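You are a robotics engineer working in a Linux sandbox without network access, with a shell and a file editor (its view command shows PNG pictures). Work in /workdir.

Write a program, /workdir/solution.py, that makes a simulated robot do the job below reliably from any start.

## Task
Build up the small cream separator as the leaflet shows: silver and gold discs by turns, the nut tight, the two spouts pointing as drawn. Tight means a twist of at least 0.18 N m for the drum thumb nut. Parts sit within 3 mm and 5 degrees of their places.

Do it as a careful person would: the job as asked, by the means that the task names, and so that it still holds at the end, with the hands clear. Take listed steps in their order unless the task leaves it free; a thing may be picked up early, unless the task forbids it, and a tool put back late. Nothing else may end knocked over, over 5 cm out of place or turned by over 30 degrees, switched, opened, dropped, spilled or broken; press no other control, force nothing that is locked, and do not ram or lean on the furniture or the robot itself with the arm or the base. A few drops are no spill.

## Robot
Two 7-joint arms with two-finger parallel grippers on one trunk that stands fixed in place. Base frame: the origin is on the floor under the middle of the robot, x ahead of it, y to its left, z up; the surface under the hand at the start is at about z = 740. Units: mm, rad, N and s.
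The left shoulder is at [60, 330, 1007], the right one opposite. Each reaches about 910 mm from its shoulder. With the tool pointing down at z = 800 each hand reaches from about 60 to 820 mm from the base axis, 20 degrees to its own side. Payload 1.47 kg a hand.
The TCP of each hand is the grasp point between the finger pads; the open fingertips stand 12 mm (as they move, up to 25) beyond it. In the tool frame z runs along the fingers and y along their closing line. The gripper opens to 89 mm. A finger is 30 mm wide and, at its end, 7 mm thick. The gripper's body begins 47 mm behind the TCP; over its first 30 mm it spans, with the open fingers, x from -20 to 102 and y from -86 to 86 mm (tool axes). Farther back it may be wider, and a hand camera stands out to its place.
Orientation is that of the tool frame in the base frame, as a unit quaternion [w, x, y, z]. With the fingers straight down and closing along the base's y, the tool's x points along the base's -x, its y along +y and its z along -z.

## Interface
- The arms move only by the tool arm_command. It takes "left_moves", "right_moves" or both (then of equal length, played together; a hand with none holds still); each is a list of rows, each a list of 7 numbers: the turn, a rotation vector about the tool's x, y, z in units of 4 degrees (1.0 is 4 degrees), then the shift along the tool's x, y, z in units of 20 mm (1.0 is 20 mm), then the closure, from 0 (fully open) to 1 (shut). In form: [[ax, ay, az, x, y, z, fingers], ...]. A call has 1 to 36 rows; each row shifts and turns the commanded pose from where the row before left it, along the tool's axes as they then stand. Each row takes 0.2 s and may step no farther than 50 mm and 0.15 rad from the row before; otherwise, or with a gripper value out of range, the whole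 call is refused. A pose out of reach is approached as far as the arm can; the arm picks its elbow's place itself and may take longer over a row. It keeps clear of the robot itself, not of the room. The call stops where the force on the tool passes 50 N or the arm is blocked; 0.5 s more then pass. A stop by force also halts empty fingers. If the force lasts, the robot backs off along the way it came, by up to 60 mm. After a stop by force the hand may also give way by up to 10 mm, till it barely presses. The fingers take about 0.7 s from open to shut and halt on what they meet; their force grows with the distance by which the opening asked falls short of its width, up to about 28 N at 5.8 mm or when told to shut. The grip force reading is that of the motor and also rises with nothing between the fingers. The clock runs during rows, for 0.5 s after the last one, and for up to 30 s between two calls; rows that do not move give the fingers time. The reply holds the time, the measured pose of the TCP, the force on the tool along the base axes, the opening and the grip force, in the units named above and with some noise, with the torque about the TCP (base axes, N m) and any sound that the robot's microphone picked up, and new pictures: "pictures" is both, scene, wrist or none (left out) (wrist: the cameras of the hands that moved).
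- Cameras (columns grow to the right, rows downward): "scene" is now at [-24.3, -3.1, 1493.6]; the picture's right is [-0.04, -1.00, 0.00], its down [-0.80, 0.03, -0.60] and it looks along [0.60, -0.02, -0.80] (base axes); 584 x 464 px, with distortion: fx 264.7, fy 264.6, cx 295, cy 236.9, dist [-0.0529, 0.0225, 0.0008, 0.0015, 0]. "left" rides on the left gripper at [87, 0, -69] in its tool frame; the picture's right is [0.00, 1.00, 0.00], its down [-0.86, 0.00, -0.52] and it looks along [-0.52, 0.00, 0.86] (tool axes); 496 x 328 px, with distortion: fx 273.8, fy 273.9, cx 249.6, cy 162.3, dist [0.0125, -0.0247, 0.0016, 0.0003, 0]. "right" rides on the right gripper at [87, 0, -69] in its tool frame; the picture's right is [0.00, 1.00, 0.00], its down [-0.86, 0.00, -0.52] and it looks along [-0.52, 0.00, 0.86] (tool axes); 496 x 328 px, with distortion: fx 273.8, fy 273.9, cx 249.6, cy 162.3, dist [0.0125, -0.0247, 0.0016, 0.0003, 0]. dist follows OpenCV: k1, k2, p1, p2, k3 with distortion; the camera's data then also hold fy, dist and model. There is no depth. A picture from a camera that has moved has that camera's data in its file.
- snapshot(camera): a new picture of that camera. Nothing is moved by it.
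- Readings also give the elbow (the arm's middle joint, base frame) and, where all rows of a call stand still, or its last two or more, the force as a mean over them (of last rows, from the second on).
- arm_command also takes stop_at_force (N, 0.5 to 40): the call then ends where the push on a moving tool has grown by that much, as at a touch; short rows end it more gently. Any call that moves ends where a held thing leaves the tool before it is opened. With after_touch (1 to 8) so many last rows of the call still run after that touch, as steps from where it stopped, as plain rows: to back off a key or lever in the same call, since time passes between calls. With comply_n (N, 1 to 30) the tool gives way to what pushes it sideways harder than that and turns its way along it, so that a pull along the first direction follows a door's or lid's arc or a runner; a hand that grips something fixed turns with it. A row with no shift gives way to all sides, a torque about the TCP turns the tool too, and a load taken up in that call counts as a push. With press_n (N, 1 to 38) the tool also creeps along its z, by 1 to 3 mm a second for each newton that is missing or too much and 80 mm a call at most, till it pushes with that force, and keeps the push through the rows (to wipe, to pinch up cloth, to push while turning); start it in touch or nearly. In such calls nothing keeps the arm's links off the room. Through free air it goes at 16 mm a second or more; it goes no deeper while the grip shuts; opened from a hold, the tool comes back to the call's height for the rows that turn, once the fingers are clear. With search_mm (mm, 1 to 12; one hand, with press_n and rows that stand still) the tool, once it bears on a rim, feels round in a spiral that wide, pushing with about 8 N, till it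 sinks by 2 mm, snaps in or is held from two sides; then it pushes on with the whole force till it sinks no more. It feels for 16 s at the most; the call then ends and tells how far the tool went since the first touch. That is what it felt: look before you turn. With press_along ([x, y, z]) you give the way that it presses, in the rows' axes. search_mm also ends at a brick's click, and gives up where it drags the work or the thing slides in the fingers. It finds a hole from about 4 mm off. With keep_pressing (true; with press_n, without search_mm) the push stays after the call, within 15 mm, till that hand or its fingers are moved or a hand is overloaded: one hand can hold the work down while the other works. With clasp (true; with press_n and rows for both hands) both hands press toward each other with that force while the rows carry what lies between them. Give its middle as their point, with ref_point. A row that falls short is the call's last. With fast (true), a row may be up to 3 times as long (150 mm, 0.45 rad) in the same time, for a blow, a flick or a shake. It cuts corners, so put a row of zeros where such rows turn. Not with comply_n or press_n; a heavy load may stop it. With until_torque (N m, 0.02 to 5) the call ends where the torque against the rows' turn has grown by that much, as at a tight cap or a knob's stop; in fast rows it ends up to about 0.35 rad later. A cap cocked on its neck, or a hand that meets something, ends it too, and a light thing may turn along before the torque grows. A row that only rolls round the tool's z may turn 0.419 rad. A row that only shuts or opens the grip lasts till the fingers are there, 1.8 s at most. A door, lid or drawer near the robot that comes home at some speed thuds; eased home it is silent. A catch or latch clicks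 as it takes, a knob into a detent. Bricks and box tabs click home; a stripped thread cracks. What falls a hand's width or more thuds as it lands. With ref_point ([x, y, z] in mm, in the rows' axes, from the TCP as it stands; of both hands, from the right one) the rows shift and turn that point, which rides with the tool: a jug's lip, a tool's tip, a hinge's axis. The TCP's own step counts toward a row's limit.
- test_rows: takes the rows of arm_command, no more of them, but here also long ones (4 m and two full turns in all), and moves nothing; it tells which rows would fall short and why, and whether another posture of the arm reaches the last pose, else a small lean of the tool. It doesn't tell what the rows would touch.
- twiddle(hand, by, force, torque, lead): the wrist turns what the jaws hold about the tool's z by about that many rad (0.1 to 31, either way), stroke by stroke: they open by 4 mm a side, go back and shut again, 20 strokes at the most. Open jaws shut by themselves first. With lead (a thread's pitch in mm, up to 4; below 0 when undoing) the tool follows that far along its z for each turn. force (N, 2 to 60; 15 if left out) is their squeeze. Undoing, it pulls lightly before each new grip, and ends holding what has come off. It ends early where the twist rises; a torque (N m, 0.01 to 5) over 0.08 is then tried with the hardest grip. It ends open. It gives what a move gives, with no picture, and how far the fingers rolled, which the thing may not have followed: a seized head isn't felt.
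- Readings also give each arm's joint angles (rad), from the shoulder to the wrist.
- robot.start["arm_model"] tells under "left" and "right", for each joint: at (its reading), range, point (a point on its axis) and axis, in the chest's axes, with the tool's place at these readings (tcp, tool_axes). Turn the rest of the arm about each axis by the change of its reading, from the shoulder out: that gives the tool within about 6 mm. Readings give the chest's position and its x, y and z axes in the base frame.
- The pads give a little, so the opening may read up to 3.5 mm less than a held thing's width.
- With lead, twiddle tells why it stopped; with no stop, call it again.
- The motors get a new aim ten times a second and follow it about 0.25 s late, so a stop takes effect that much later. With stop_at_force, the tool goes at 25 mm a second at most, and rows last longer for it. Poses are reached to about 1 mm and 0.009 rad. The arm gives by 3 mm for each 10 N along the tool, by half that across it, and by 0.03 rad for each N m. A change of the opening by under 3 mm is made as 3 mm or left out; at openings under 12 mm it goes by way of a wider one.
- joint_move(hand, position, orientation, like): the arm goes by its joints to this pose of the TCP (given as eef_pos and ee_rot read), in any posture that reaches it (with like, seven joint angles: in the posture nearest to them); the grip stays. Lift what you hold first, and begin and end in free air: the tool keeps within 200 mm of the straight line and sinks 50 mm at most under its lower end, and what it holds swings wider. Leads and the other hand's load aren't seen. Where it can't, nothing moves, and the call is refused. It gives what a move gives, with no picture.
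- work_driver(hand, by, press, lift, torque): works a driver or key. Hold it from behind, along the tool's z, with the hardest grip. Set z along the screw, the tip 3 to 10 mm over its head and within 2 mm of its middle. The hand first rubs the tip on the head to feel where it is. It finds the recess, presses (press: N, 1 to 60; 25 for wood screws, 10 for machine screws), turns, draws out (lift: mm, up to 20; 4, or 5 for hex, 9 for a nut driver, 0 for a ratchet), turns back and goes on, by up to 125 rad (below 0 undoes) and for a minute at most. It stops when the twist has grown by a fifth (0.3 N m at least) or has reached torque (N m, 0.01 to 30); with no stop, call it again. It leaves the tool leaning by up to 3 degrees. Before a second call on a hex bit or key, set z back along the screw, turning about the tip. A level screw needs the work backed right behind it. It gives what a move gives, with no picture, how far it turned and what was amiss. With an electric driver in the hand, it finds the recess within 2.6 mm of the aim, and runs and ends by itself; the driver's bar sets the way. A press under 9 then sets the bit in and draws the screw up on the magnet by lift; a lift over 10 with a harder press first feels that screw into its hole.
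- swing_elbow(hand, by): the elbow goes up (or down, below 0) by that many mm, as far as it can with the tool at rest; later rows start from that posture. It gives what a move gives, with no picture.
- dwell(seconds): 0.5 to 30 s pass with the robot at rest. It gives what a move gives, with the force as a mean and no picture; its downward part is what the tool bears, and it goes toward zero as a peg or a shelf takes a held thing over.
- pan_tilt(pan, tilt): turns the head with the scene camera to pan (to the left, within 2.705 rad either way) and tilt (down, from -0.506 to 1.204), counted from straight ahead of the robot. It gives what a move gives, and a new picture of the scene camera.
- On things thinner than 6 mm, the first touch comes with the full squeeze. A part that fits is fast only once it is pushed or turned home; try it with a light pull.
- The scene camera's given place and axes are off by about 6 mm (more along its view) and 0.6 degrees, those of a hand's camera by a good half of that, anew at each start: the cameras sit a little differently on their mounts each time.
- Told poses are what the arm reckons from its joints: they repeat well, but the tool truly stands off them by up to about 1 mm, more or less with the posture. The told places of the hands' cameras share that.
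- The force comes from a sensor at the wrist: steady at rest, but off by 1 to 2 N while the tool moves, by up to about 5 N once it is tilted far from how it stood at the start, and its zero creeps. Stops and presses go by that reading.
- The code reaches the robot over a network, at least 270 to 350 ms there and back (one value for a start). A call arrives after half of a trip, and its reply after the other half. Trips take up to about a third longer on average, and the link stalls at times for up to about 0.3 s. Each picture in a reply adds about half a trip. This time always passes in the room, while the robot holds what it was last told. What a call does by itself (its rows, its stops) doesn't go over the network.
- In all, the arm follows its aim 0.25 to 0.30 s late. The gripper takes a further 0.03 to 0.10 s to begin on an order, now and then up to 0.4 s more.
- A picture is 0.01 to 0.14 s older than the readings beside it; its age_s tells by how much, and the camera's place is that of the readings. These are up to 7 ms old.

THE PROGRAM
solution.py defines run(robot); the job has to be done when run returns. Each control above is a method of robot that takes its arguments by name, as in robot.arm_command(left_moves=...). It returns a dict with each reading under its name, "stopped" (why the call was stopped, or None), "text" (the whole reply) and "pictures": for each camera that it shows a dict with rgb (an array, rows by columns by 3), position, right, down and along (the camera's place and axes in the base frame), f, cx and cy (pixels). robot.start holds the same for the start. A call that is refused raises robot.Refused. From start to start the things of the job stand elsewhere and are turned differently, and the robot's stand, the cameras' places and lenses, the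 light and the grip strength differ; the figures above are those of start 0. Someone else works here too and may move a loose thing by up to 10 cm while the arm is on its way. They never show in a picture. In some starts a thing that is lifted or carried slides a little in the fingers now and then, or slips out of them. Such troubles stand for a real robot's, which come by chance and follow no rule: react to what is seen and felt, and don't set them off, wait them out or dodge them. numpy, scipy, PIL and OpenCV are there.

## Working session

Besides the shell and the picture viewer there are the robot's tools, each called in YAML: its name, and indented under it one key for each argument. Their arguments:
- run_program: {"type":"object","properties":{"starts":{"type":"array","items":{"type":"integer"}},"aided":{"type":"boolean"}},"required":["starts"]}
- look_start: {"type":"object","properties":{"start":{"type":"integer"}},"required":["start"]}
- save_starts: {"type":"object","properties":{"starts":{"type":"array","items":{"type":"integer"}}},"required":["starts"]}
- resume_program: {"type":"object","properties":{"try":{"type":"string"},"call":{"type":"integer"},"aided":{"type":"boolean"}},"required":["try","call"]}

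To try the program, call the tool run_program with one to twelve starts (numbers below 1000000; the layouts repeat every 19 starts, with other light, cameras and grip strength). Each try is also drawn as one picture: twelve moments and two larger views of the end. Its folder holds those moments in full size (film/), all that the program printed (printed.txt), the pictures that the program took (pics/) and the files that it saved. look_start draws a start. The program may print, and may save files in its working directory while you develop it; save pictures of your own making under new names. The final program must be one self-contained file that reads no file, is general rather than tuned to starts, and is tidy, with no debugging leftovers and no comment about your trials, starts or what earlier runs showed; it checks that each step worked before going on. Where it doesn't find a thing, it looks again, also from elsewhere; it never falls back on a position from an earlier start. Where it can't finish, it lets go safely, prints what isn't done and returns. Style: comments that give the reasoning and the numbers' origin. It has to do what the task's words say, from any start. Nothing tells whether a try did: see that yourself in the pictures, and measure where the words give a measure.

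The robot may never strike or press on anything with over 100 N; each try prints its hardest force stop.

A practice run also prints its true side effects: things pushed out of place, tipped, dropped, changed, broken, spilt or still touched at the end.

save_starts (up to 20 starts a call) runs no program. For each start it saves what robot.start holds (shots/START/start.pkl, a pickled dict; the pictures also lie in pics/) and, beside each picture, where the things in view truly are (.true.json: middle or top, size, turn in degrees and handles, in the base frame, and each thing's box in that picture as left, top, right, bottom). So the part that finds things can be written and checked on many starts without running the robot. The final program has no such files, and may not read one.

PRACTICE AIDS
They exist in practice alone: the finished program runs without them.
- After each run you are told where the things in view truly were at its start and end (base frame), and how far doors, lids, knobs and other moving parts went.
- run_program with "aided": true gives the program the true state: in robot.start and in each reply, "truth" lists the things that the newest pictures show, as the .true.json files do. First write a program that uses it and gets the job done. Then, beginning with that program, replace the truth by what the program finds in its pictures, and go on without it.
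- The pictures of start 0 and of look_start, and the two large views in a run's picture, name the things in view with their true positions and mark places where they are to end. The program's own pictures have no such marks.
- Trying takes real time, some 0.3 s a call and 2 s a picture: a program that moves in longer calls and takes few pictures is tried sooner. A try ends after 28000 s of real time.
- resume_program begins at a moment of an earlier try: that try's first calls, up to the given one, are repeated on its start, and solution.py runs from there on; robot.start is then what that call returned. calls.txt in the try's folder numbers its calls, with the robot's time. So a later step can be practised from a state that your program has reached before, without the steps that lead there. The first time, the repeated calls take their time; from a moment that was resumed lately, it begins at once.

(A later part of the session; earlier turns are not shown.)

```bash
cd /workdir/dev; ls; wc -l p*.py hook.py; cat build.sh; cat p0_head.py; cat p2_motion.py
```

```text
bak
build.py
build.sh
c1.py
c2.py
c3.py
c4.py
cal1.py
cal2.py
col1.py
core.py
det1.py
det2.py
det3.py
drops.py
dry.py
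dry2.py
e1.py
e2.py
e3.py
e4.py
ed.py
f1.py
fall.py
fin.py
fit.py
g1.py
g2.pkl
g2.py
g3.py
gd.py
geo.py
h1.py
h2.py
hook.py
inh.py
kin.py
leaf.py
leaf2.py
leaf3.py
lg.py
lib0.py
marks.py
mounts.pkl
old_p4.txt
p0_head.py
p1_vision.py
p2_motion.py
p3_room.py
p4_look.py
p5_job.py
plate.py
prof.py
r1.py
r2.py
r3.py
rz.py
rz2.py
sheet.py
slides.py
t1.py
t2.py
t3.py
tr.py
tro.py
tro2.py
tt.py
u1.py
u2.py
u3.py
why.py
x1.txt
x2.txt
    63 p0_head.py
   663 p1_vision.py
   196 p2_motion.py
   320 p3_room.py
   242 p4_look.py
   459 p5_job.py
    14 plate.py
     6 prof.py
   112 hook.py
  2075 total
#!/bin/sh
cd /workdir/dev; python3 build.py "$@"
from itertools import product

import cv2
import numpy as np
from scipy import ndimage
from scipy.spatial.transform import Rotation

TABLE = 740.0
UP = np.array([0.0, 0.0, 1.0])


class Trouble(Exception):
    """A step did not work."""


def wrap(angle, period=360.0):
    return (angle + period / 2) % period - period / 2


def toward(angle):
    """The level unit vector at this compass angle (degrees from +x to +y)."""
    angle = np.radians(angle)
    return np.stack([np.cos(angle), np.sin(angle), 0 * angle], -1)


def turned(points, angles):
    """These points turned about the vertical by each of the angles: one row of points for each."""
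    x, y, z = np.asarray(points, float).T[..., None]
    return x * toward(angles)[:, None] + y * toward(angles + 90)[:, None] + z * UP


def bearing(vector):
    return np.degrees(np.arctan2(vector[..., 1], vector[..., 0]))


def unit(vector):
    return vector / np.maximum(np.linalg.norm(vector, axis=-1, keepdims=True), 1e-9)


def tool_axes(pose):
    """Tool axes as columns, for poses (x, y, z, heading, lean, roll).

    At zero angles the fingers point down and the camera side faces +x. A lean
    swings the fingers toward the camera side, about their closing line, so the
    pads stay upright; the heading then turns all of it about the vertical.
    """
    angles = np.asarray(pose, float)[..., 3:] * [1, -1, 1]
    return Rotation.from_euler("ZYX", angles, degrees=True).as_matrix() * [1, -1, -1]


def pose_of(point, axes, near):
    """The pose with these tool axes, its heading within half a turn of `near`."""
    heading, lean, roll = Rotation.from_matrix(axes * [1, -1, -1]).as_euler("ZYX", degrees=True)
    return np.r_[point, near + wrap(heading - near), -lean, roll]


def raised(pose, by):
    return pose + [0, 0, by, 0, 0, 0]


def finger_reach(gap):
    """How far the fingertips stand beyond the TCP: they swing on 52 mm links."""
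    return np.sqrt(52.0 ** 2 - (gap / 2 - 10) ** 2) - 26.7


OPEN = 89.0
CAMERA = np.array([87.0, 0.0, -69.0])
SIGHT = np.array([-0.518, 0.0, 0.8555])
FINGER_BALLS = 6


def between(way, step, turn):
    """Poses along the legs of `way`, at most `step` mm and `turn` degrees apart, without the first."""
    poses = []
    for start, end in zip(way[:-1], way[1:]):
        change = end - start
        count = int(np.ceil(max(np.linalg.norm(change[:3]) / step, abs(change[3:]).sum() / turn, 1e-6)))
        poses.extend(start + change * (k + 1) / count for k in range(count))
    return np.array(poses)


def hand_balls(gap):
    """Balls (x, y, z, radius in tool axes) that cover the hand; the first FINGER_BALLS are its fingers."""
    tip, half = finger_reach(gap), gap / 2
    pairs = [(10, half + 3.5, tip - 5, 6), (-10, half + 3.5, tip - 5, 6), (0, half + 6, tip - 22, 15),
             (0, half + 8, tip - 45, 14), (0, 40 + 0.42 * gap, -45 - 0.27 * gap, 13),
             (0, 27, -72, 29), (0, 18, -115, 38), (-48, 7, -88, 11), (-48, 7, -107, 11), (0, 46, -168, 12)]
    singles = [(0, 0, -72, 28), (0, 0, -160, 44), (0, 0, -205, 45), (0, 0, -250, 52),
               (93, 0, -83, 23), (60, 0, -105, 10)]
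    return np.array([(x, side * y, z, r) for x, y, z, r in pairs for side in (-1, 1)] + singles, float)


class Hand:
    """One arm: where it can go, and the calls that move it."""

    def __init__(self, link, name):
        self.link, self.name = link, name
        self.side = 1 if name == "left" else -1
        start = link.robot.start
        self.shoulder = (np.array(start["chest position"], float)
                         + np.array(start["arm_model"][name]["point"][0]) @ np.array(start["chest axes"]))
        self.mount = np.zeros(6)
        self.opening, self.load, self.transfer = OPEN, None, None
        self.aim = self.pose()

    def read(self, what):
        return np.array(self.link.last[f"{self.name}_{what}"], float)

    def pose(self):
        point = self.read("eef_pos")
        axes = Rotation.from_quat(np.roll(self.read("ee_rot"), -1)).as_matrix()
        return pose_of(point, axes, self.outward(point) + self.side * np.degrees(self.read("joint angles")[6]))

    def gap(self):
        return float(self.read("finger_gap"))

    def outward(self, point):
        """The heading straight away from the shoulder, where the last joint is in mid range."""
        return bearing(point[..., :3] - self.shoulder)

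    def posture(self, poses):
        """Wrist, elbow, the wrist's bend and the last joint's turn, with the elbow up.

        From arm_model: the wrist lies 247 mm behind the TCP and 76 mm off the
        tool's axis, the upper arm is 298 mm long, the forearm 351 mm, and the
        forearm's own axis dips by 12.75 degrees from that line.
        """
        axes = tool_axes(poses)
        along, behind = axes[..., 2], poses[:, :3] - 247 * axes[..., 2]
        forearm = unit(behind - self.shoulder)
        for _ in range(3):
            across = forearm - along * (forearm * along).sum(1, keepdims=True)
            wrists = behind - 76 * unit(across)
            span = wrists - self.shoulder
            length = np.clip(np.linalg.norm(span, axis=1), 100, 648)
            dip = (np.arcsin(unit(span)[:, 2])
                   - np.arccos((length ** 2 + 351 ** 2 - 298 ** 2) / (2 * 351 * length)))[:, None]
            level = toward(bearing(span))
            elbows = wrists - 351 * (level * np.cos(dip) + UP * np.sin(dip))
            forearm = level * np.cos(dip - 0.2225) + UP * np.sin(dip - 0.2225)
        turn = np.degrees(np.arccos(np.clip((unit(across) * axes[..., 0]).sum(1), -1, 1)))
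        return wrists, elbows, np.degrees(np.arccos(np.clip((forearm * along).sum(1), -1, 1))), turn

    def slack(self, poses, passing=False):
        """How many mm of reach are left; negative where a pose is not to be used.

        Shoulder to wrist spans 180 to 648 mm and the last joint 175 degrees each
        way. The ends are shunned, and so is the far side of the table, where the
        other arm waits. A straight wrist may flip over, so it is only passed through.
        """
        wrists, _, bend, turn = self.posture(poses)
        span = np.linalg.norm(wrists - self.shoulder, axis=1)
        limits = [640 - span, span - 235, 3 * (150 - abs(poses[:, 3] - self.outward(poses))),
                  380 + self.side * poses[:, 1]]
        return np.minimum.reduce(limits if passing else limits + [3 * (150 - turn), 3.4 * (bend - 14.5), 3 * (135 - bend)])

    def balls(self, poses, gap):
        """Middles and radii of balls that cover the hand and the forearm."""
        local = hand_balls(gap)
        middles = poses[:, None, :3] + np.einsum("nij,kj->nki", tool_axes(poses), local[:, :3])
        wrists, elbows = self.posture(poses)[:2]
        forearm = wrists[:, None] + (elbows - wrists)[:, None] * np.array([0, 0.2, 0.4, 0.6])[:, None]
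        return np.concatenate([middles, forearm], 1), np.r_[local[:, 3], np.full(4, 55.0)]

    def command(self, poses, **options):
        """Send rows through these poses. True if nothing stopped them or kept them short."""
        closure = float(np.clip(1 - self.opening / OPEN, 0, 1))
        chain = np.vstack([self.aim, poses])
        axes = tool_axes(chain)
        turns = Rotation.from_matrix(axes[:-1].transpose(0, 2, 1) @ axes[1:]).as_rotvec(degrees=True)
        shifts = np.einsum("nji,nj->ni", axes[:-1], np.diff(chain[:, :3], axis=0))
        rows = np.c_[turns / 4, shifts / 20, np.full(len(turns), closure)].tolist()
        for first in range(0, len(rows), 36):
            now = {key: value for key, value in options.items() if key != "pictures" or first + 36 >= len(rows)}
            reply = self.link.call("arm_command", **{f"{self.name}_moves": rows[first:first + 36]}, **now)
            if reply["stopped"] or "out of reach" in reply["text"]:
                self.aim = self.pose()
                return False
        # The joints stick by up to half a millimetre, so a reading corrects the aim only in part.
        drift = self.pose() - chain[-1]
        drift[3] = wrap(drift[3])
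        self.aim = chain[-1] + (drift if "press_n" in options or "comply_n" in options else 0.25 * drift)
        return True

    def move(self, *way, step=35.0, settle=2, **options):
        """Go through these poses. Still rows at the end let the arm catch up with its aim."""
        poses = between([self.aim, *way], step, 7.5)
        return self.command(np.vstack([poses] + [poses[-1]] * settle), **options)

    def must_move(self, *way, **options):
        if not self.move(*way, **options):
            raise Trouble(f"the {self.name} hand stopped short ({self.link.last['stopped'] or 'out of reach'})")

    def set_opening(self, opening, **options):
        self.opening = float(np.clip(opening, 0, OPEN))
        self.command(np.array([self.aim] * 2), **options)

    def holding(self):
        """Whether the fingers still stand on a part, short of the opening asked."""
        return self.load is not None and self.gap() > self.opening + 2.5

    def carried(self, pose):
        """The held part, were the tool at this pose."""
        axes = tool_axes(pose)
        yaw = None if self.load.yaw is None else wrap(self.load.yaw + pose[3])
        return Body(self.load.kind, pose[:3] + axes @ self.load.foot, axes @ self.load.axes, yaw, self.load.swell)

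    def hold(self, body, pose):
        """Note that this body rides with the tool, which stands at this pose."""
        axes = tool_axes(pose)
        yaw = None if body.yaw is None else body.yaw - pose[3]
        self.load = Body(body.kind, (body.foot - pose[:3]) @ axes, axes.T @ body.axes, yaw, body.swell)

    def view(self):
        """What the hand's camera sees: the last reply's picture if there is one, else a new one."""
        pictures = self.link.last.get("pictures") or {}
        if self.name not in pictures:
            pictures = self.link.call("snapshot", camera=self.name)["pictures"]
        return View(pictures[self.name], self.mount, self.pose(), self.gap())

    def sighting(self, point, distance, heading, lean):
        """The pose whose camera looks straight at a point from this far."""
        pose = np.r_[0, 0, 0, heading, lean, 0.0]
        pose[:3] = point - tool_axes(pose) @ (CAMERA + distance * SIGHT)
        return pose

    def home(self):
        """Beside the work and 300 mm over the table, out of the other arm's way."""
        return np.r_[self.shoulder[:2] + (280, self.side * 230), TABLE + 330, self.side * 40, 0, 0]

    def wound_up(self):
        """Whether the arm has drifted far from the elbow-up posture on which all reach is reckoned."""
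        joints = np.degrees(self.read("joint angles"))
        strayed = np.linalg.norm(self.read("elbow") - self.posture(self.aim[None])[1][0])
        return strayed > 90 or abs(joints[0] + self.side * self.outward(self.aim)) > 75 or abs(joints[4]) > 100

    def unwind(self, pose):
        """Go there by the joints, into the posture with the elbow up and the last joint centred."""
        angle = -self.side * np.radians(self.outward(pose))
        swing = self.side * np.radians(pose[3] - self.outward(pose))
        quaternion = np.roll(Rotation.from_matrix(tool_axes(pose)).as_quat(), 1)
        self.link.call("joint_move", hand=self.name, position=pose[:3].tolist(), orientation=quaternion.tolist(),
                       like=[angle, 0.0, 0.0, 2.0, 0.0, 1.2, swing])
        self.aim = self.pose()


class Link:
    """The robot, and the newest of each of its readings."""

    def __init__(self, robot):
        self.robot, self.last = robot, dict(robot.start)

    def call(self, control, **arguments):
        try:
            reply = getattr(self.robot, control)(**arguments)
        except self.robot.Refused as refusal:
            raise Trouble(f"{control} was refused ({refusal})") from refusal
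        self.last = {**self.last, "pictures": {}, **reply}
        return reply
```

```bash
cd /workdir/dev; cat p3_room.py
```

```text
def apart(middles, radii, cylinders):
    """For each pose (first axis), the least distance between its balls and upright cylinders."""
    beside = np.hypot(middles[..., 0, None] - cylinders[:, 0], middles[..., 1, None] - cylinders[:, 1]) - cylinders[:, 2]
    above = middles[..., 2, None] - cylinders[:, 3]
    distance = np.where((beside > 0) & (above > 0), np.hypot(beside, above), np.maximum(beside, above))
    return (distance.min(2) - radii).min(1)


class Room:
    """What stands on the table, and the ways past it."""

    def __init__(self, hands):
        self.hands = hands
        self.stack, self.loose, self.pegs = [], [], []
        self.leaflet = self.latest = None
        self.rim_turn = 0.0

    def cylinders(self, without=()):
        """Everything but these bodies.

        A missing part may stand anywhere, so the table then counts as full to the
        tank's height, and the stack as bearing the part that was last brought to it.
        """
        bodies = self.stack + self.loose
        lacking = len(bodies) + sum(hand.load is not None for hand in self.hands) <= len(STEPS)
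        bodies += [self.latest] if lacking and self.latest else []
        found = [footprint(body) for body in bodies if body not in without]
        found += [[(*peg[:2], 7, TABLE + 41), (*peg[:2], 56, BOARD)] for peg in self.pegs
                  if not any(np.linalg.norm(body.foot - peg) < 8 for body in without)]
        return np.vstack(found + [(600, 0, 2000, TABLE + 112 if lacking else 0)])

    def off_axis(self, point):
        return np.linalg.norm(point[:2] - self.stack[0].foot[:2])

    def off_leaflet(self, points):
        """From these points to the leaning sheet or what is behind it, less 25 mm for the head camera's error."""
        middle, angle = self.leaflet
        back, along, up = np.moveaxis((points - middle) @ np.array([toward(angle), toward(angle + 90), UP]).T, -1, 0)
        return np.linalg.norm(np.maximum([0.454 * up - 0.891 * back, abs(along) - 210, up - 265], 0), axis=0) - 25

    def clearance(self, hand, poses, gap, near=(), load=None):
        """The least distance from the hand to anything, for each pose. The fingers may be at the bodies `near`."""
        middles, radii = hand.balls(poses, gap)
        body, fingers = slice(FINGER_BALLS, None), slice(FINGER_BALLS)
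        others = everything = self.cylinders([one for one in near if one.tip_angle() > 20])
        if near:
            # What the last of them lies on is no more in the fingers' way than the table is.
            others = self.cylinders(near)
            others[others[:, 3] < near[-1].lowest() + 2.5, 3] = 0
        distances = [apart(middles[:, body], radii[body], everything) + 5,
                     (middles[:, body, 2] - radii[body]).min(1) - TABLE,
                     apart(middles[:, fingers], radii[fingers], others),
                     (self.off_leaflet(middles) - radii).min(1)]
        if not near:
            distances.append((middles[:, fingers, 2] - radii[fingers]).min(1) - TABLE)
        if load is not None:
            feet = poses[:, :3] + tool_axes(poses) @ load.foot
            distances += [apart(feet[:, None], 0, others + [0, 0, load.shape.radius, 0]),
                          self.off_leaflet(feet) - load.shape.radius]
            if load.kind in TROUGHS:
                trough = feet[:, None] + toward(load.yaw + poses[:, 3])[:, None] * np.array([70, 90, 110])[:, None]
                distances += [apart(trough + 18 * UP, 14, others), self.off_leaflet(trough).min(1) - 14]
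        return np.minimum.reduce(distances)

    def free_pegs(self):
        return [peg for peg in self.pegs if all(np.linalg.norm(peg - body.foot) > 50 for body in self.loose)]

    def free_places(self, body, ground, room):
        """Places on the table with this much room round them, the nearest to a body first.

        Any point midway between two places where things have stood (`ground`) is sure to be on the table.
        """
        middles = (np.array(ground)[:, None, :2] + np.array(ground)[:, :2]).reshape(-1, 2) / 2
        middles = np.unique(np.round(middles / 20) * 20, axis=0)
        middles = np.c_[middles, np.full(len(middles), TABLE)]
        free = np.minimum(apart(middles[:, None] - 100 * UP, 0, self.cylinders([body])[:-1]), self.off_leaflet(middles))
        return sorted(middles[free > room], key=lambda place: np.linalg.norm(place - body.foot))

    def low_ways(self, start, goal, load):
        """Ways for a held part that rise only beside the goal, the safest first.

        Should the part slip, a short fall on the bare table leaves it upright,
        while a fall on another part makes it tumble.
        """
        back, ways = bearing(start - goal), []
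        others = self.cylinders()[:-1] + [0, 0, load.shape.radius, 0]
        for up, angle, beside, bend in product((0, 25, 60, 100), (0, 40, -40, 80, -80), (90, 135), (0, 80, -80, 160, -160)):
            first, high = raised(start, up), goal + np.r_[(load.shape.radius + beside) * toward(back + angle), 0, 0, 0]
            low = np.r_[high[:2], min(first[2], high[2]), high[3:]]
            ways.append([start, first, (first + low) / 2 + np.r_[bend * toward(back + 90), 0, 0, 0], low, high, goal])

        def risk(way):
            feet = between(way, 15, 90)
            feet = feet[:, :3] + tool_axes(feet) @ load.foot
            over = apart((feet * [1, 1, 0])[:, None], 0, others) < 0
            return (0.3 + np.minimum(feet[:, 2] - TABLE, 90) / 90 + 3 * over).sum()

        return sorted(ways, key=risk)

    @staticmethod
    def short_ways(hand, start, goal):
        """Ways up, across and down, the shortest first."""
        rises, middle = (0, 30, 60, 100, 150, 210, 280), (start + goal) / 2
        inward = np.r_[-toward(hand.outward(middle)), 0, 0, 0]
        stops = [[]] + [[raised(middle, up) + back * inward] for up in (60, 160, 260) for back in (-90, 0, 110)]
        ways = [[start, raised(start, up), *stop, raised(goal, down), goal]
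                for up, down, stop in product(rises, rises, stops)]
        return sorted(ways, key=lambda way: np.linalg.norm(np.diff(way, axis=0)[:, :3], axis=1).sum() + 20 * len(way))

    def route(self, hand, start, goal, gap, load=None):
        """The best way that is in reach and keeps 18 mm off everything, or at need 8 mm; or None."""
        ends = self.clearance(hand, np.array([start, goal]), gap, load=load)
        least = min(0, hand.slack(np.array([start, goal]), True).min() - 1)
        tested = {}

        def free(a, b, margin):
            key = (a.tobytes(), b.tobytes(), margin)
            if key not in tested:
                poses = between([a, b], 20, 10)
                tested[key] = (hand.slack(poses, True).min() >= least
                               and self.clearance(hand, poses, gap, load=load).min() >= margin)
            return tested[key]

        ways = self.short_ways(hand, start, goal)
        if load is not None and self.off_axis(goal) < 80 < self.off_axis(start):
            ways = self.low_ways(start, goal, load) + ways
        for across in (18, 8):
            for way in ways:
                # Only a leg straight up or down may pass as near to things as its end does.
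                margins = [min(ends[0] - 2, 0)] + [across] * (len(way) - 3)
                margins.append(min(ends[1] - 2, 0 if np.allclose(way[-2][:2], goal[:2]) else across))
                if all(free(a, b, margin) for a, b, margin in zip(way[:-1], way[1:], margins)):
                    return way[1:]
        return None


class Grip:
    """How a kind of part is held (mm, degrees).

    width: between the pads. spare: how much wider they come down. low: the
    lowest finger corner over the part's foot. depth: how far behind the
    fingertips the part's axis crosses the pads. aside: from that axis to the
    TCP, for a wall that is pinched. lean: the most that the tool may lean.
    """

    def __init__(self, width, spare, low, depth, lean, aside=0.0):
        self.width, self.opening, self.low, self.depth = width, min(width + spare, OPEN), low, depth
        self.lean, self.aside = lean, aside

    def height(self, lean):
        """The height of the held point over the foot, and how far toward the pad's low corner it lies."""
        back, angle = -6 * np.clip(lean / 15, -1, 1), np.radians(abs(lean))
        return self.low + self.depth * np.cos(angle) + (15 - abs(back)) * np.sin(angle), back

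    def poses(self, foot, headings, lean, side):
        height, back = self.height(lean)
        poses = np.zeros((len(headings), 6))
        poses[:, 3], poses[:, 4] = headings, lean
        poses[:, :3] = foot + height * UP - tool_axes(poses) @ [back, side * self.aside, finger_reach(self.width) - self.depth]
        return poses


DISC_GRIP = Grip(56, 18, -7, 5, 40)
GRIPS = {
    "base": Grip(14, 26, 44, 12, 48),
    "silver": DISC_GRIP,
    "gold": DISC_GRIP,
    "top": Grip(22.4, 24, 17.5, 6, 32),
    "hood": Grip(67.6, 21, 16, 8, 40),
    "nut": Grip(26.4, 22, 3, 5, 40),
    "milk": Grip(5, 13, 24, 8, 32, 54.3),
    "cream": Grip(5, 13, 24, 8, 32, 54.3),
    "chamber": Grip(5, 13, 29, 8, 32, 54.3),
    "float": Grip(13.6, 22, 12.5, 6, 32),
    "tank": Grip(23.6, 30, 83, 10, 52),
}
FLAT_GRIP = Grip(56, 8, 1, 0.8, 0)
LEANS = (0, 8, 16, 24, 32, 40, 46, 52, -8, -16, -24)
LOOK_RISE = 65


def grip_for(body):
    return FLAT_GRIP if GRIPS[body.kind] is DISC_GRIP and body.foot[2] < PEG_SHOULDER - 4 else GRIPS[body.kind]


class Transfer:
    """One hand's way to take a part with a grip and to set it down at a target, over which it first rises by `lift`."""

    def __init__(self, hand, grip, body, pick, target, place, lift, cost):
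        self.hand, self.grip, self.body, self.pick = hand, grip, body, pick
        self.target, self.place, self.lift, self.cost = target, place, lift, cost


def pose_costs(room, hand, poses, rise, gap, near, least):
    """How awkward it is to come down to each pose; infinite if it is out of reach or within `least` mm of a thing."""
    slack = np.minimum(hand.slack(poses), hand.slack(raised(poses, rise)))
    costs, good = np.full(len(poses), np.inf), slack > 3
    if good.any():
        clear = np.minimum.reduce([room.clearance(hand, raised(poses[good], up), gap, near) for up in (0, 30)])
        costs[good] = np.where(clear > least, 0.08 * abs(poses[good, 3] - hand.outward(poses[good]))
                               + 0.04 * np.maximum(-hand.side * poses[good, 1], 0)
                               - 0.25 * np.minimum(slack[good], 35) - 2.0 * np.minimum(clear, 10), np.inf)
    return costs


def plan_transfer(room, hand, body, target, lift, upright, least):
    """This hand's ways to take a standing part to the place of `target`, the easiest for each lean.

    The tool keeps its lean, so the part stays upright. If the target has a yaw,
    the part has to end at it, give or take the turns after which it repeats.
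    """
    grip = grip_for(body)
    stack = room.stack + [body] if room.off_axis(target.foot) < 20 else [target]
    source = room.stack + [body] if room.off_axis(body.foot) < 60 else [body]
    headings = hand.outward(body.foot) + np.arange(-140.0, 141, 10)
    if grip is FLAT_GRIP:
        headings += wrap(room.rim_turn - headings, 30)
    ends, allowed = hand.outward(target.foot) + np.arange(-140.0, 141, 10), True
    if target.yaw is not None:
        turn = target.yaw - body.yaw
        ends += wrap(headings[0] + turn - ends[0], 10)
        allowed = abs(wrap(ends - headings[:, None] - turn, PERIODS[body.kind])) < 1
    leans = [lean for lean in LEANS if abs(lean) <= (0 if upright else grip.lean)]
    for lean, side in product(leans, (-1, 1) if grip.aside else (0,)):
        picks, places = grip.poses(body.foot, headings, lean, side), grip.poses(target.foot, ends, lean, side)
        first = pose_costs(room, hand, picks, LOOK_RISE, grip.opening, source, least)
        # The camera should see the part past its neighbours.
        eyes = picks[:, :3] + tool_axes(picks) @ CAMERA
        sight = np.linspace(eyes, np.tile(body.at(body.shape.height), (len(eyes), 1)), 7, axis=1)
        first += 30 * (apart(sight, 6, room.cylinders(source)) < 0)
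        if body.kind in TROUGHS:
            first[abs(wrap(headings + 90 * side - body.yaw)) < 40] = np.inf
        if np.isfinite(first).any():
            total = first[:, None] + pose_costs(room, hand, places, lift, grip.width + 12, stack, least)
            total = np.where(allowed, total + 0.02 * abs(ends - headings[:, None]) + max(0.6 * lean, -lean), np.inf)
            i, j = np.unravel_index(total.argmin(), total.shape)
            if np.isfinite(total[i, j]):
                yield Transfer(hand, grip, body, picks[i], target, places[j], lift, total[i, j])


class Pinch:
    """A grip across a part's widest circle, which lies `height` over its foot, for a part that lies anyhow."""

    aside = 0.0

    def __init__(self, width, height):
        self.width, self.height, self.opening = width, height, min(width + 18, OPEN)
        # A part that is pinched at its very foot can be rolled further on that edge, turning between the pads.
        self.rolls = height < 1

    def poses(self, body, headings, leans, twist):
        """Tool poses at these angles, then twisted about the part's axis; and how deep the pads take the circle.

        That is up to 8 mm, as far as the fingers' low corner stays 1.5 mm over the floor.
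        """
        centre, angles = body.at(self.height), np.c_[np.zeros((len(leans), 3)), headings, leans, 0 * leans]
        axes = Rotation.from_rotvec(twist * body.axes[:, 2], degrees=True).as_matrix() @ tool_axes(angles)
        back = 6 * np.clip(axes[:, 2, 0] / -0.25, -1, 1)
        corner = abs(axes[:, 2, 0]) * (15 - abs(back)) + abs(axes[:, 2, 1]) * (self.opening / 2 + 7)
        depths = np.minimum((centre[2] - corner - body.lowest() - 1.5) / np.maximum(-axes[:, 2, 2], 0.01), 8)
        points = centre - np.einsum("nij,nj->ni", axes, np.c_[back, 0 * back, finger_reach(self.width) - depths])
        return np.array([pose_of(*one) for one in zip(points, axes, headings)]), depths


DISC_PINCH = Pinch(56, 0.75)
PINCHES = {"base": Pinch(67.6, 3.5), "silver": DISC_PINCH, "gold": DISC_PINCH, "top": Pinch(56.6, 0.75),
           "hood": Pinch(67.6, 16), "nut": Pinch(26.4, 6.5), "float": Pinch(49.2, 5)}
ROLLED = 38.0


def plan_righting(room, hand, body, places, least):
    """This hand's ways to swing a fallen part about its level diameter and to let it go nearly upright.

    From there it rocks onto its foot. Where the hand has no room for the swing,
    the part is just laid where the hand could lean over it by 60 degrees.
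    """
    pinch, shape, axis = PINCHES[body.kind], body.shape, body.axes[:, 2]
    centre, leans = body.at(pinch.height), np.arange(-60.0, 81, 5)
    turns = np.arange(0.0, 360, 15) if abs(axis[2]) > 0.99 else bearing(axis) + np.array([0, 180])
    headings, tilts = np.array(list(product(hand.outward(centre) + wrap(turns - hand.outward(centre)), leans))).T
    near = room.stack + [body] if room.off_axis(centre) < 60 else [body]
    first, picks = np.full(len(tilts), np.inf), np.zeros((len(tilts), 6))
    for twist in (0,) if abs(axis[2]) > 0.99 else (0, 18, -18, 35, -35):
        poses, depths = pinch.poses(body, headings, tilts, twist)
        costs = pose_costs(room, hand, poses, LOOK_RISE, pinch.opening, near, least) + 4 * (8 - depths) + 0.3 * abs(twist)
        better = (costs < first) & (depths > 1.5)
        first[better], picks[better] = costs[better], poses[better]
    if not np.isfinite(first).any():
        return
    # The release poses, by place, heading and lean: as low as leaves the hand 6 mm over the table.
    spots = np.array([(*place, hand.outward(place) + turn, lean, 0)
                      for place in places for turn in range(-180, 180, 15) for lean in leans])
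    balls = hand_balls(pinch.opening)
    spots[:, 2] += 6 + (balls[:, 3] - tool_axes(spots)[:, 2] @ balls[:, :3].T).max(1)
    ahead = np.c_[toward(spots[:, 3]), 0 * spots[:, :3]]
    second = np.maximum.reduce([pose_costs(room, hand, raised(spots + far * ahead, abs(far) / 2), 60, pinch.opening,
                                           [Body(body.kind, places[0])], 4.0) for far in ((-22, 0, 22) if pinch.rolls else (0,))])
    second = second.reshape(len(places), -1, len(leans))
    spots, roomy = spots.reshape(*second.shape, 6), second[..., list(leans).index(60)]
    topples = np.degrees(np.arctan2(shape.radius, shape.height / 2))
    for index in np.nonzero(np.isfinite(first))[0]:
        pick, cost, tilt = picks[index], first[index], tilts[index]
        tip = np.degrees(np.arctan2(axis @ toward(headings[index]), axis[2]))
        over = (centre - pick[:3]) @ tool_axes(pick)
        for number, lean in enumerate(leans):
            costs, left = second[..., number], wrap(tip - lean + tilt)
            if lean == tilt and abs(left) > topples - 10:
                costs = costs + 300 + (roomy if tip < 0 or abs(tip) > 170 else np.roll(roomy, 12, axis=1))
            elif abs(left) > (95 if pinch.rolls else max(topples - 10, abs(tip) - 90)):
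                continue
            place = spots[..., number, :].reshape(-1, 6)[costs.argmin()]
            last = np.radians(min(abs(left), ROLLED) if pinch.rolls and abs(left) <= 95 else left)
            lowest = ((shape.hull - pinch.height * UP) @ [np.sin(last), 0, np.cos(last)]).min()
            drop = max(place[2] + tool_axes(place)[2] @ over + lowest - TABLE, 0)
            total = (cost + costs.min() + max(abs(left) - 12, 0.2 * abs(left)) + 0.15 * (abs(tilt) + abs(lean))
                     + (4.0 if pinch.rolls else 0.8) * drop)
            if np.isfinite(total):
                yield Transfer(hand, pinch, body, pick, Body(body.kind, np.r_[place[:2], TABLE]), place, 60, total)
```

```bash
cd /workdir/dev; cat p4_look.py
```

```text
# From 450 mm a hand's camera takes in 800 by 540 mm, so these views cover all that the arms can reach.
SURVEY = {"left": [(400, 280), (760, 270)], "right": [(420, -150), (460, -520), (720, -470), (760, -120)]}
TRIES = 6


class Lookout:
    """Moves the hands about, and keeps track of where things are."""

    def __init__(self, robot):
        self.link = Link(robot)
        self.hands = [Hand(self.link, "left"), Hand(self.link, "right")]
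        self.room = Room(self.hands)
        self.centres = {}
        self.hints, self.ground, self.fallen = [], [], set()

    def travel(self, hand, goal, **options):
        way = self.room.route(hand, hand.aim, goal, max(hand.gap(), hand.opening), hand.load)
        if way is None:
            raise Trouble(f"there is no free way for the {hand.name} hand")
        hand.must_move(*way, **options)

    def park(self, hand):
        if np.linalg.norm(hand.aim[:3] - hand.home()[:3]) > 30:
            self.travel(hand, hand.home())
        if hand.wound_up():
            hand.unwind(hand.home())

    def go(self, hand, goal):
        """Move there past everything, once the other arm is out of the way, and take a picture."""
        self.park(self.hands[hand is self.hands[0]])
        self.travel(hand, goal, pictures="wrist")
        return hand.view()

    def look_at(self, hand, point, distance, lean=31, swing=0):
        """A picture of a point from the clear pose nearest to the wanted one; None if there is no such pose.

        At a lean of 31 degrees the camera looks straight down.
        """
        choices = [(abs(tilt - lean) + 0.3 * abs(turn - swing) + 60 * abs(far - 1),
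                    hand.sighting(point, far * distance, hand.outward(point) + turn, tilt))
                   for tilt in (0, 10, 20, 31, 40, 50) for turn in range(-120, 121, 20) for far in (0.85, 1, 1.2)]
        poses = np.array([pose for _, pose in sorted(choices, key=lambda choice: choice[0])])
        poses = poses[hand.slack(poses) > 5]
        if len(poses):
            poses = poses[self.room.clearance(hand, poses, max(hand.gap(), hand.opening)) > 22]
        if not len(poses):
            return None
        eyes, points = poses[:, :3] + tool_axes(poses) @ CAMERA, np.tile(point, (len(poses), 1))
        hidden = np.any([body.hides(points, eyes) for body in self.room.stack + self.room.loose], 0)
        return self.go(hand, poses[hidden.argmin()])

    def nearest_hand(self, point):
        return min(self.hands, key=lambda hand: np.linalg.norm(point - hand.shoulder))

    def find_stand(self):
        """Clear the head camera's view, and find the stand and the leaflet with it."""
        for hand in self.hands:
            hand.unwind(hand.home())
        TAG[0] = "scene"
        stand = None
        for pan, tilt in ((-0.1, 0.92), (0.3, 0.85), (-0.5, 0.85), (0.0, 0.7), (0.1, 1.1)):
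            view = View(self.link.call("pan_tilt", pan=pan, tilt=tilt)["pictures"]["scene"])
            stands = [body for body in detect(view, ["stand"]) if body.merit > 0.55]
            stand = stand or max(stands, key=lambda body: body.merit, default=None)
            self.room.leaflet = self.room.leaflet or find_leaflet(view)
            dbg("scene", stand and stand.foot, stand and stand.merit, self.room.leaflet)
            if stand and self.room.leaflet:
                self.room.stack = [stand]
                return
        raise Trouble("the stand and the leaflet were not found")

    def set_camera(self, hand):
        """Calibrate a hand's camera on the stand. Returns the views taken, the one from afar first."""
        TAG[0] = "cal"
        hand.opening = 0
        far = self.look_at(hand, self.room.stack[0].at(60), 400)
        if far is None:
            raise Trouble(f"the {hand.name} hand can't look at the stand")
        stand = Body("stand", locate(far, self.room.stack[0], grid(40, 1.5), STANDING).foot)
        views = [self.look_at(hand, stand.at(105), 180, lean, swing)
                 for lean, swing in ((40, -60), (0, -80), (0, 0), (40, 0), (40, 60), (0, 80))]
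        views = [view for view in views if view]
        mount, stand, quality = calibrate(views, stand) if len(views) > 3 else (None, None, 0)
        dbg("cal", hand.name, len(views), mount[:3], np.degrees(mount[3:]), stand.foot, quality)
        if quality < 0.55:
            raise Trouble(f"the {hand.name} camera could not be set by the stand")
        hand.mount = mount
        far.remount(mount)
        # Each arm keeps its own measure of the stand, which has that arm's errors in it.
        self.centres[hand] = self.room.stack[0].foot = stand.foot
        return [far, *views]

    def survey(self):
        """Calibrate both cameras, and find the crank and the parts."""
        wide, close = [], []
        for hand in self.hands[::-1]:
            views = self.set_camera(hand)
            close += views
            TAG[0] = "survey"
            wide += views[:1] + [self.look_at(hand, np.r_[spot, TABLE], 450) for spot in SURVEY[hand.name]]
        self.room.stack[0].yaw = crank_direction(close, self.room.stack[0])
        dbg("crank", self.room.stack[0].yaw)
        self.take_stock([view for view in wide if view])
        self.search()

    def wanted(self):
        return [kind for kind, _ in STEPS[len(self.room.stack) - 1:]]

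    def missing(self):
        kinds = self.wanted()
        for body in self.room.loose:
            kinds.remove(body.kind)
        return kinds

    def take_stock(self, views):
        """Add the missing parts that these pictures show: large ones first, and no two in one place."""
        found = []
        for view in views:
            for body in detect(view, [kind for kind in SHAPES if kind in set(self.missing()) - self.fallen]):
                if body.kind in TROUGHS:
                    body.yaw = trough_direction(view, body)
                if body.kind not in TROUGHS or body.yaw is not None:
                    found.append(body)
        for body in sorted(found, key=lambda body: (list(SHAPES).index(body.kind), -body.merit)):
            if (body.merit > 0.62 and body.kind in self.missing()
                    and not any(overlap(body, other) for other in self.room.loose + self.room.stack[:1])):
                self.room.loose.append(body)
                dbg("  stock", body.kind, np.round(body.foot), body.merit)
                self.ground.append(body.foot)
                if body.foot[2] > TABLE + 10:
                    self.room.pegs = [peg for peg in self.room.pegs if np.linalg.norm(peg - body.foot) > 40] + [body.foot]

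    def lose(self, body):
        """A part is not where it was; it will be looked for round that place first."""
        self.room.loose.remove(body)
        self.hints.append(body.foot)

    def measure(self, hand, view, guess, floor):
        """A part that lies anyhow near a guess, by this picture and two more from other sides; or None."""
        TAG[0] = "measure"
        swing = view.tool[3] - hand.outward(guess.middle())
        views = [self.look_at(hand, guess.middle(), 280, 0, wrap(swing + turn)) for turn in (120, -120)]
        views = [view] + [other for other in views if other]
        body = triangulate(views, guess, floor, self.neighbours(guess))
        dbg("  measure", body.kind, body.middle(), "tip", body.tip_angle(), "low", body.lowest() - TABLE, body.merit)
        if len(views) < 2 or body.merit < 0.55 or body.lowest() < TABLE - 6:
            return None
        if any(np.linalg.norm(body.middle() - other.middle()) < 12 for other in self.room.loose + self.room.stack
               if other.shape is body.shape):
            return None
        rest = min((TABLE, BOARD, PEG_SHOULDER), key=lambda level: abs(level - body.lowest()))
        if abs(rest - body.lowest()) < 4:
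            body = Body(body.kind, body.foot, np.eye(3) if body.tip_angle() < 5 else body.axes)
            body.foot[2] += rest - body.lowest()
        if body.kind in TROUGHS:
            yaws = [yaw for view in views if (yaw := trough_direction(view, body)) is not None]
            body.yaw = yaws[0] if yaws else None
        return None if body.kind in TROUGHS and body.yaw is None else body

    def find_fallen(self, hand, view, tried):
        """Add a missing part that this picture shows in any attitude, on the table or in the stand's cup."""
        for kind in sorted(set(self.missing()) & self.fallen):
            guesses = []
            for floor in (TABLE, CUP):
                points = [point for point in strays(view, kind, self.room.stack + self.room.loose, floor)
                          if (floor == TABLE or self.room.off_axis(point) < 60) and self.room.off_leaflet(point) > 0
                          and min(np.linalg.norm(point - place) for place in self.ground) < 300
                          and all(np.linalg.norm(point - place) > 25 for place in tried)]
                for point in points[:3]:
                    blockers = self.neighbours(Body(kind, point))
                    guesses += [(guess, point, floor) for guess in tumbled(view, kind, point, floor, blockers)[:1]]
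            dbg("  strays", kind, [(np.round(p).tolist(), round(float(g.merit), 2)) for g, p, f in guesses])
            for guess, point, floor in sorted(guesses, key=lambda guess: -guess[0].merit)[:2]:
                if guess.merit > 0.5:
                    tried.append(point)
                    body = self.measure(hand, view, guess, floor)
                    if body:
                        self.room.loose.append(body)
                        break

    def search(self):
        """Look until no part is missing: round the hinted places, then all over the table from new sides."""
        spots = [np.r_[x, y, TABLE] for y in (300, 30, -240, -510) for x in (380, 700)]
        looks = [(np.r_[hint[:2], TABLE], swing) for swing in (0, 80, -80) for hint in self.hints]
        tried = []
        for point, swing in looks + [(spot, swing) for swing in (60, -60) for spot in spots]:
            if not self.missing():
                break
            TAG[0] = "search"
            dbg("search", self.missing(), point, swing)
            hand = self.nearest_hand(point)
            hand.opening = 0
            view = self.look_at(hand, point, 360, swing=swing)
            if view:
                self.take_stock([view])
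                self.find_fallen(hand, view, tried)
        # What was not found standing may have fallen over.
        self.fallen.update(self.missing())
        self.hints = self.hints[-3:] if self.missing() else []

    def neighbours(self, body):
        return [other for other in self.room.loose + self.room.stack
                if other is not body and np.linalg.norm(other.foot[:2] - body.foot[:2]) < 220]

    def confirm(self, view, body):
        """The body as this close picture shows it, within 8 mm of where it was."""
        blockers = self.neighbours(body)
        seen = locate(view, body, grid(8, 1), STANDING if body.tip_angle() < 1 else TIPPED, blockers,
                      pivot=body.shape.height / 2)
        dbg(TAG[0], body.kind, seen.foot - body.foot, seen.merit, colouring(view, seen, blockers))
        if seen.merit < 0.5 or colouring(view, seen, blockers) < 0.5:
            self.lose(body)
            raise Trouble(f"the {NAMES[body.kind]} is not where it was")
        return seen

    def check_neighbours(self, view, body):
        """Someone may have moved a part that this picture should show, perhaps into the hand's way."""
        for other in self.neighbours(body):
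            blockers = self.neighbours(other)
            if other in self.room.loose and visible_outline(view, other, blockers)[3] > 0.7:
                seen = locate(view, other, grid(8, 1), STANDING, blockers, tries=2)
                if seen.merit < 0.7: dbg("  neighbour", other.kind, seen.merit, colouring(view, seen, blockers))
                if seen.merit < 0.4:
                    self.lose(other)
                    raise Trouble(f"the {NAMES[other.kind]} is not where it was")

    def read_socket(self, base):
        """Look at the drum base from the side to learn how its socket is turned."""
        TAG[0] = "marks"
        for hand in sorted(self.hands, key=lambda hand: np.linalg.norm(base.foot - hand.shoulder)):
            for angle in (90, -90, 180, 0):
                view = self.look_at(hand, base.at(40) + 100 * toward(hand.outward(base.foot) + angle), 200, 20)
                if view is None or visible_outline(view, base, self.neighbours(base))[3] < 0.5:
                    continue
                yaw, plainness = socket_direction(view, self.confirm(view, base), self.neighbours(base))
                dbg("marks", yaw, plainness)
                if plainness > 0.09:
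                    base.yaw = yaw
                    return
        raise Trouble("the drum base's marks were not seen")
```

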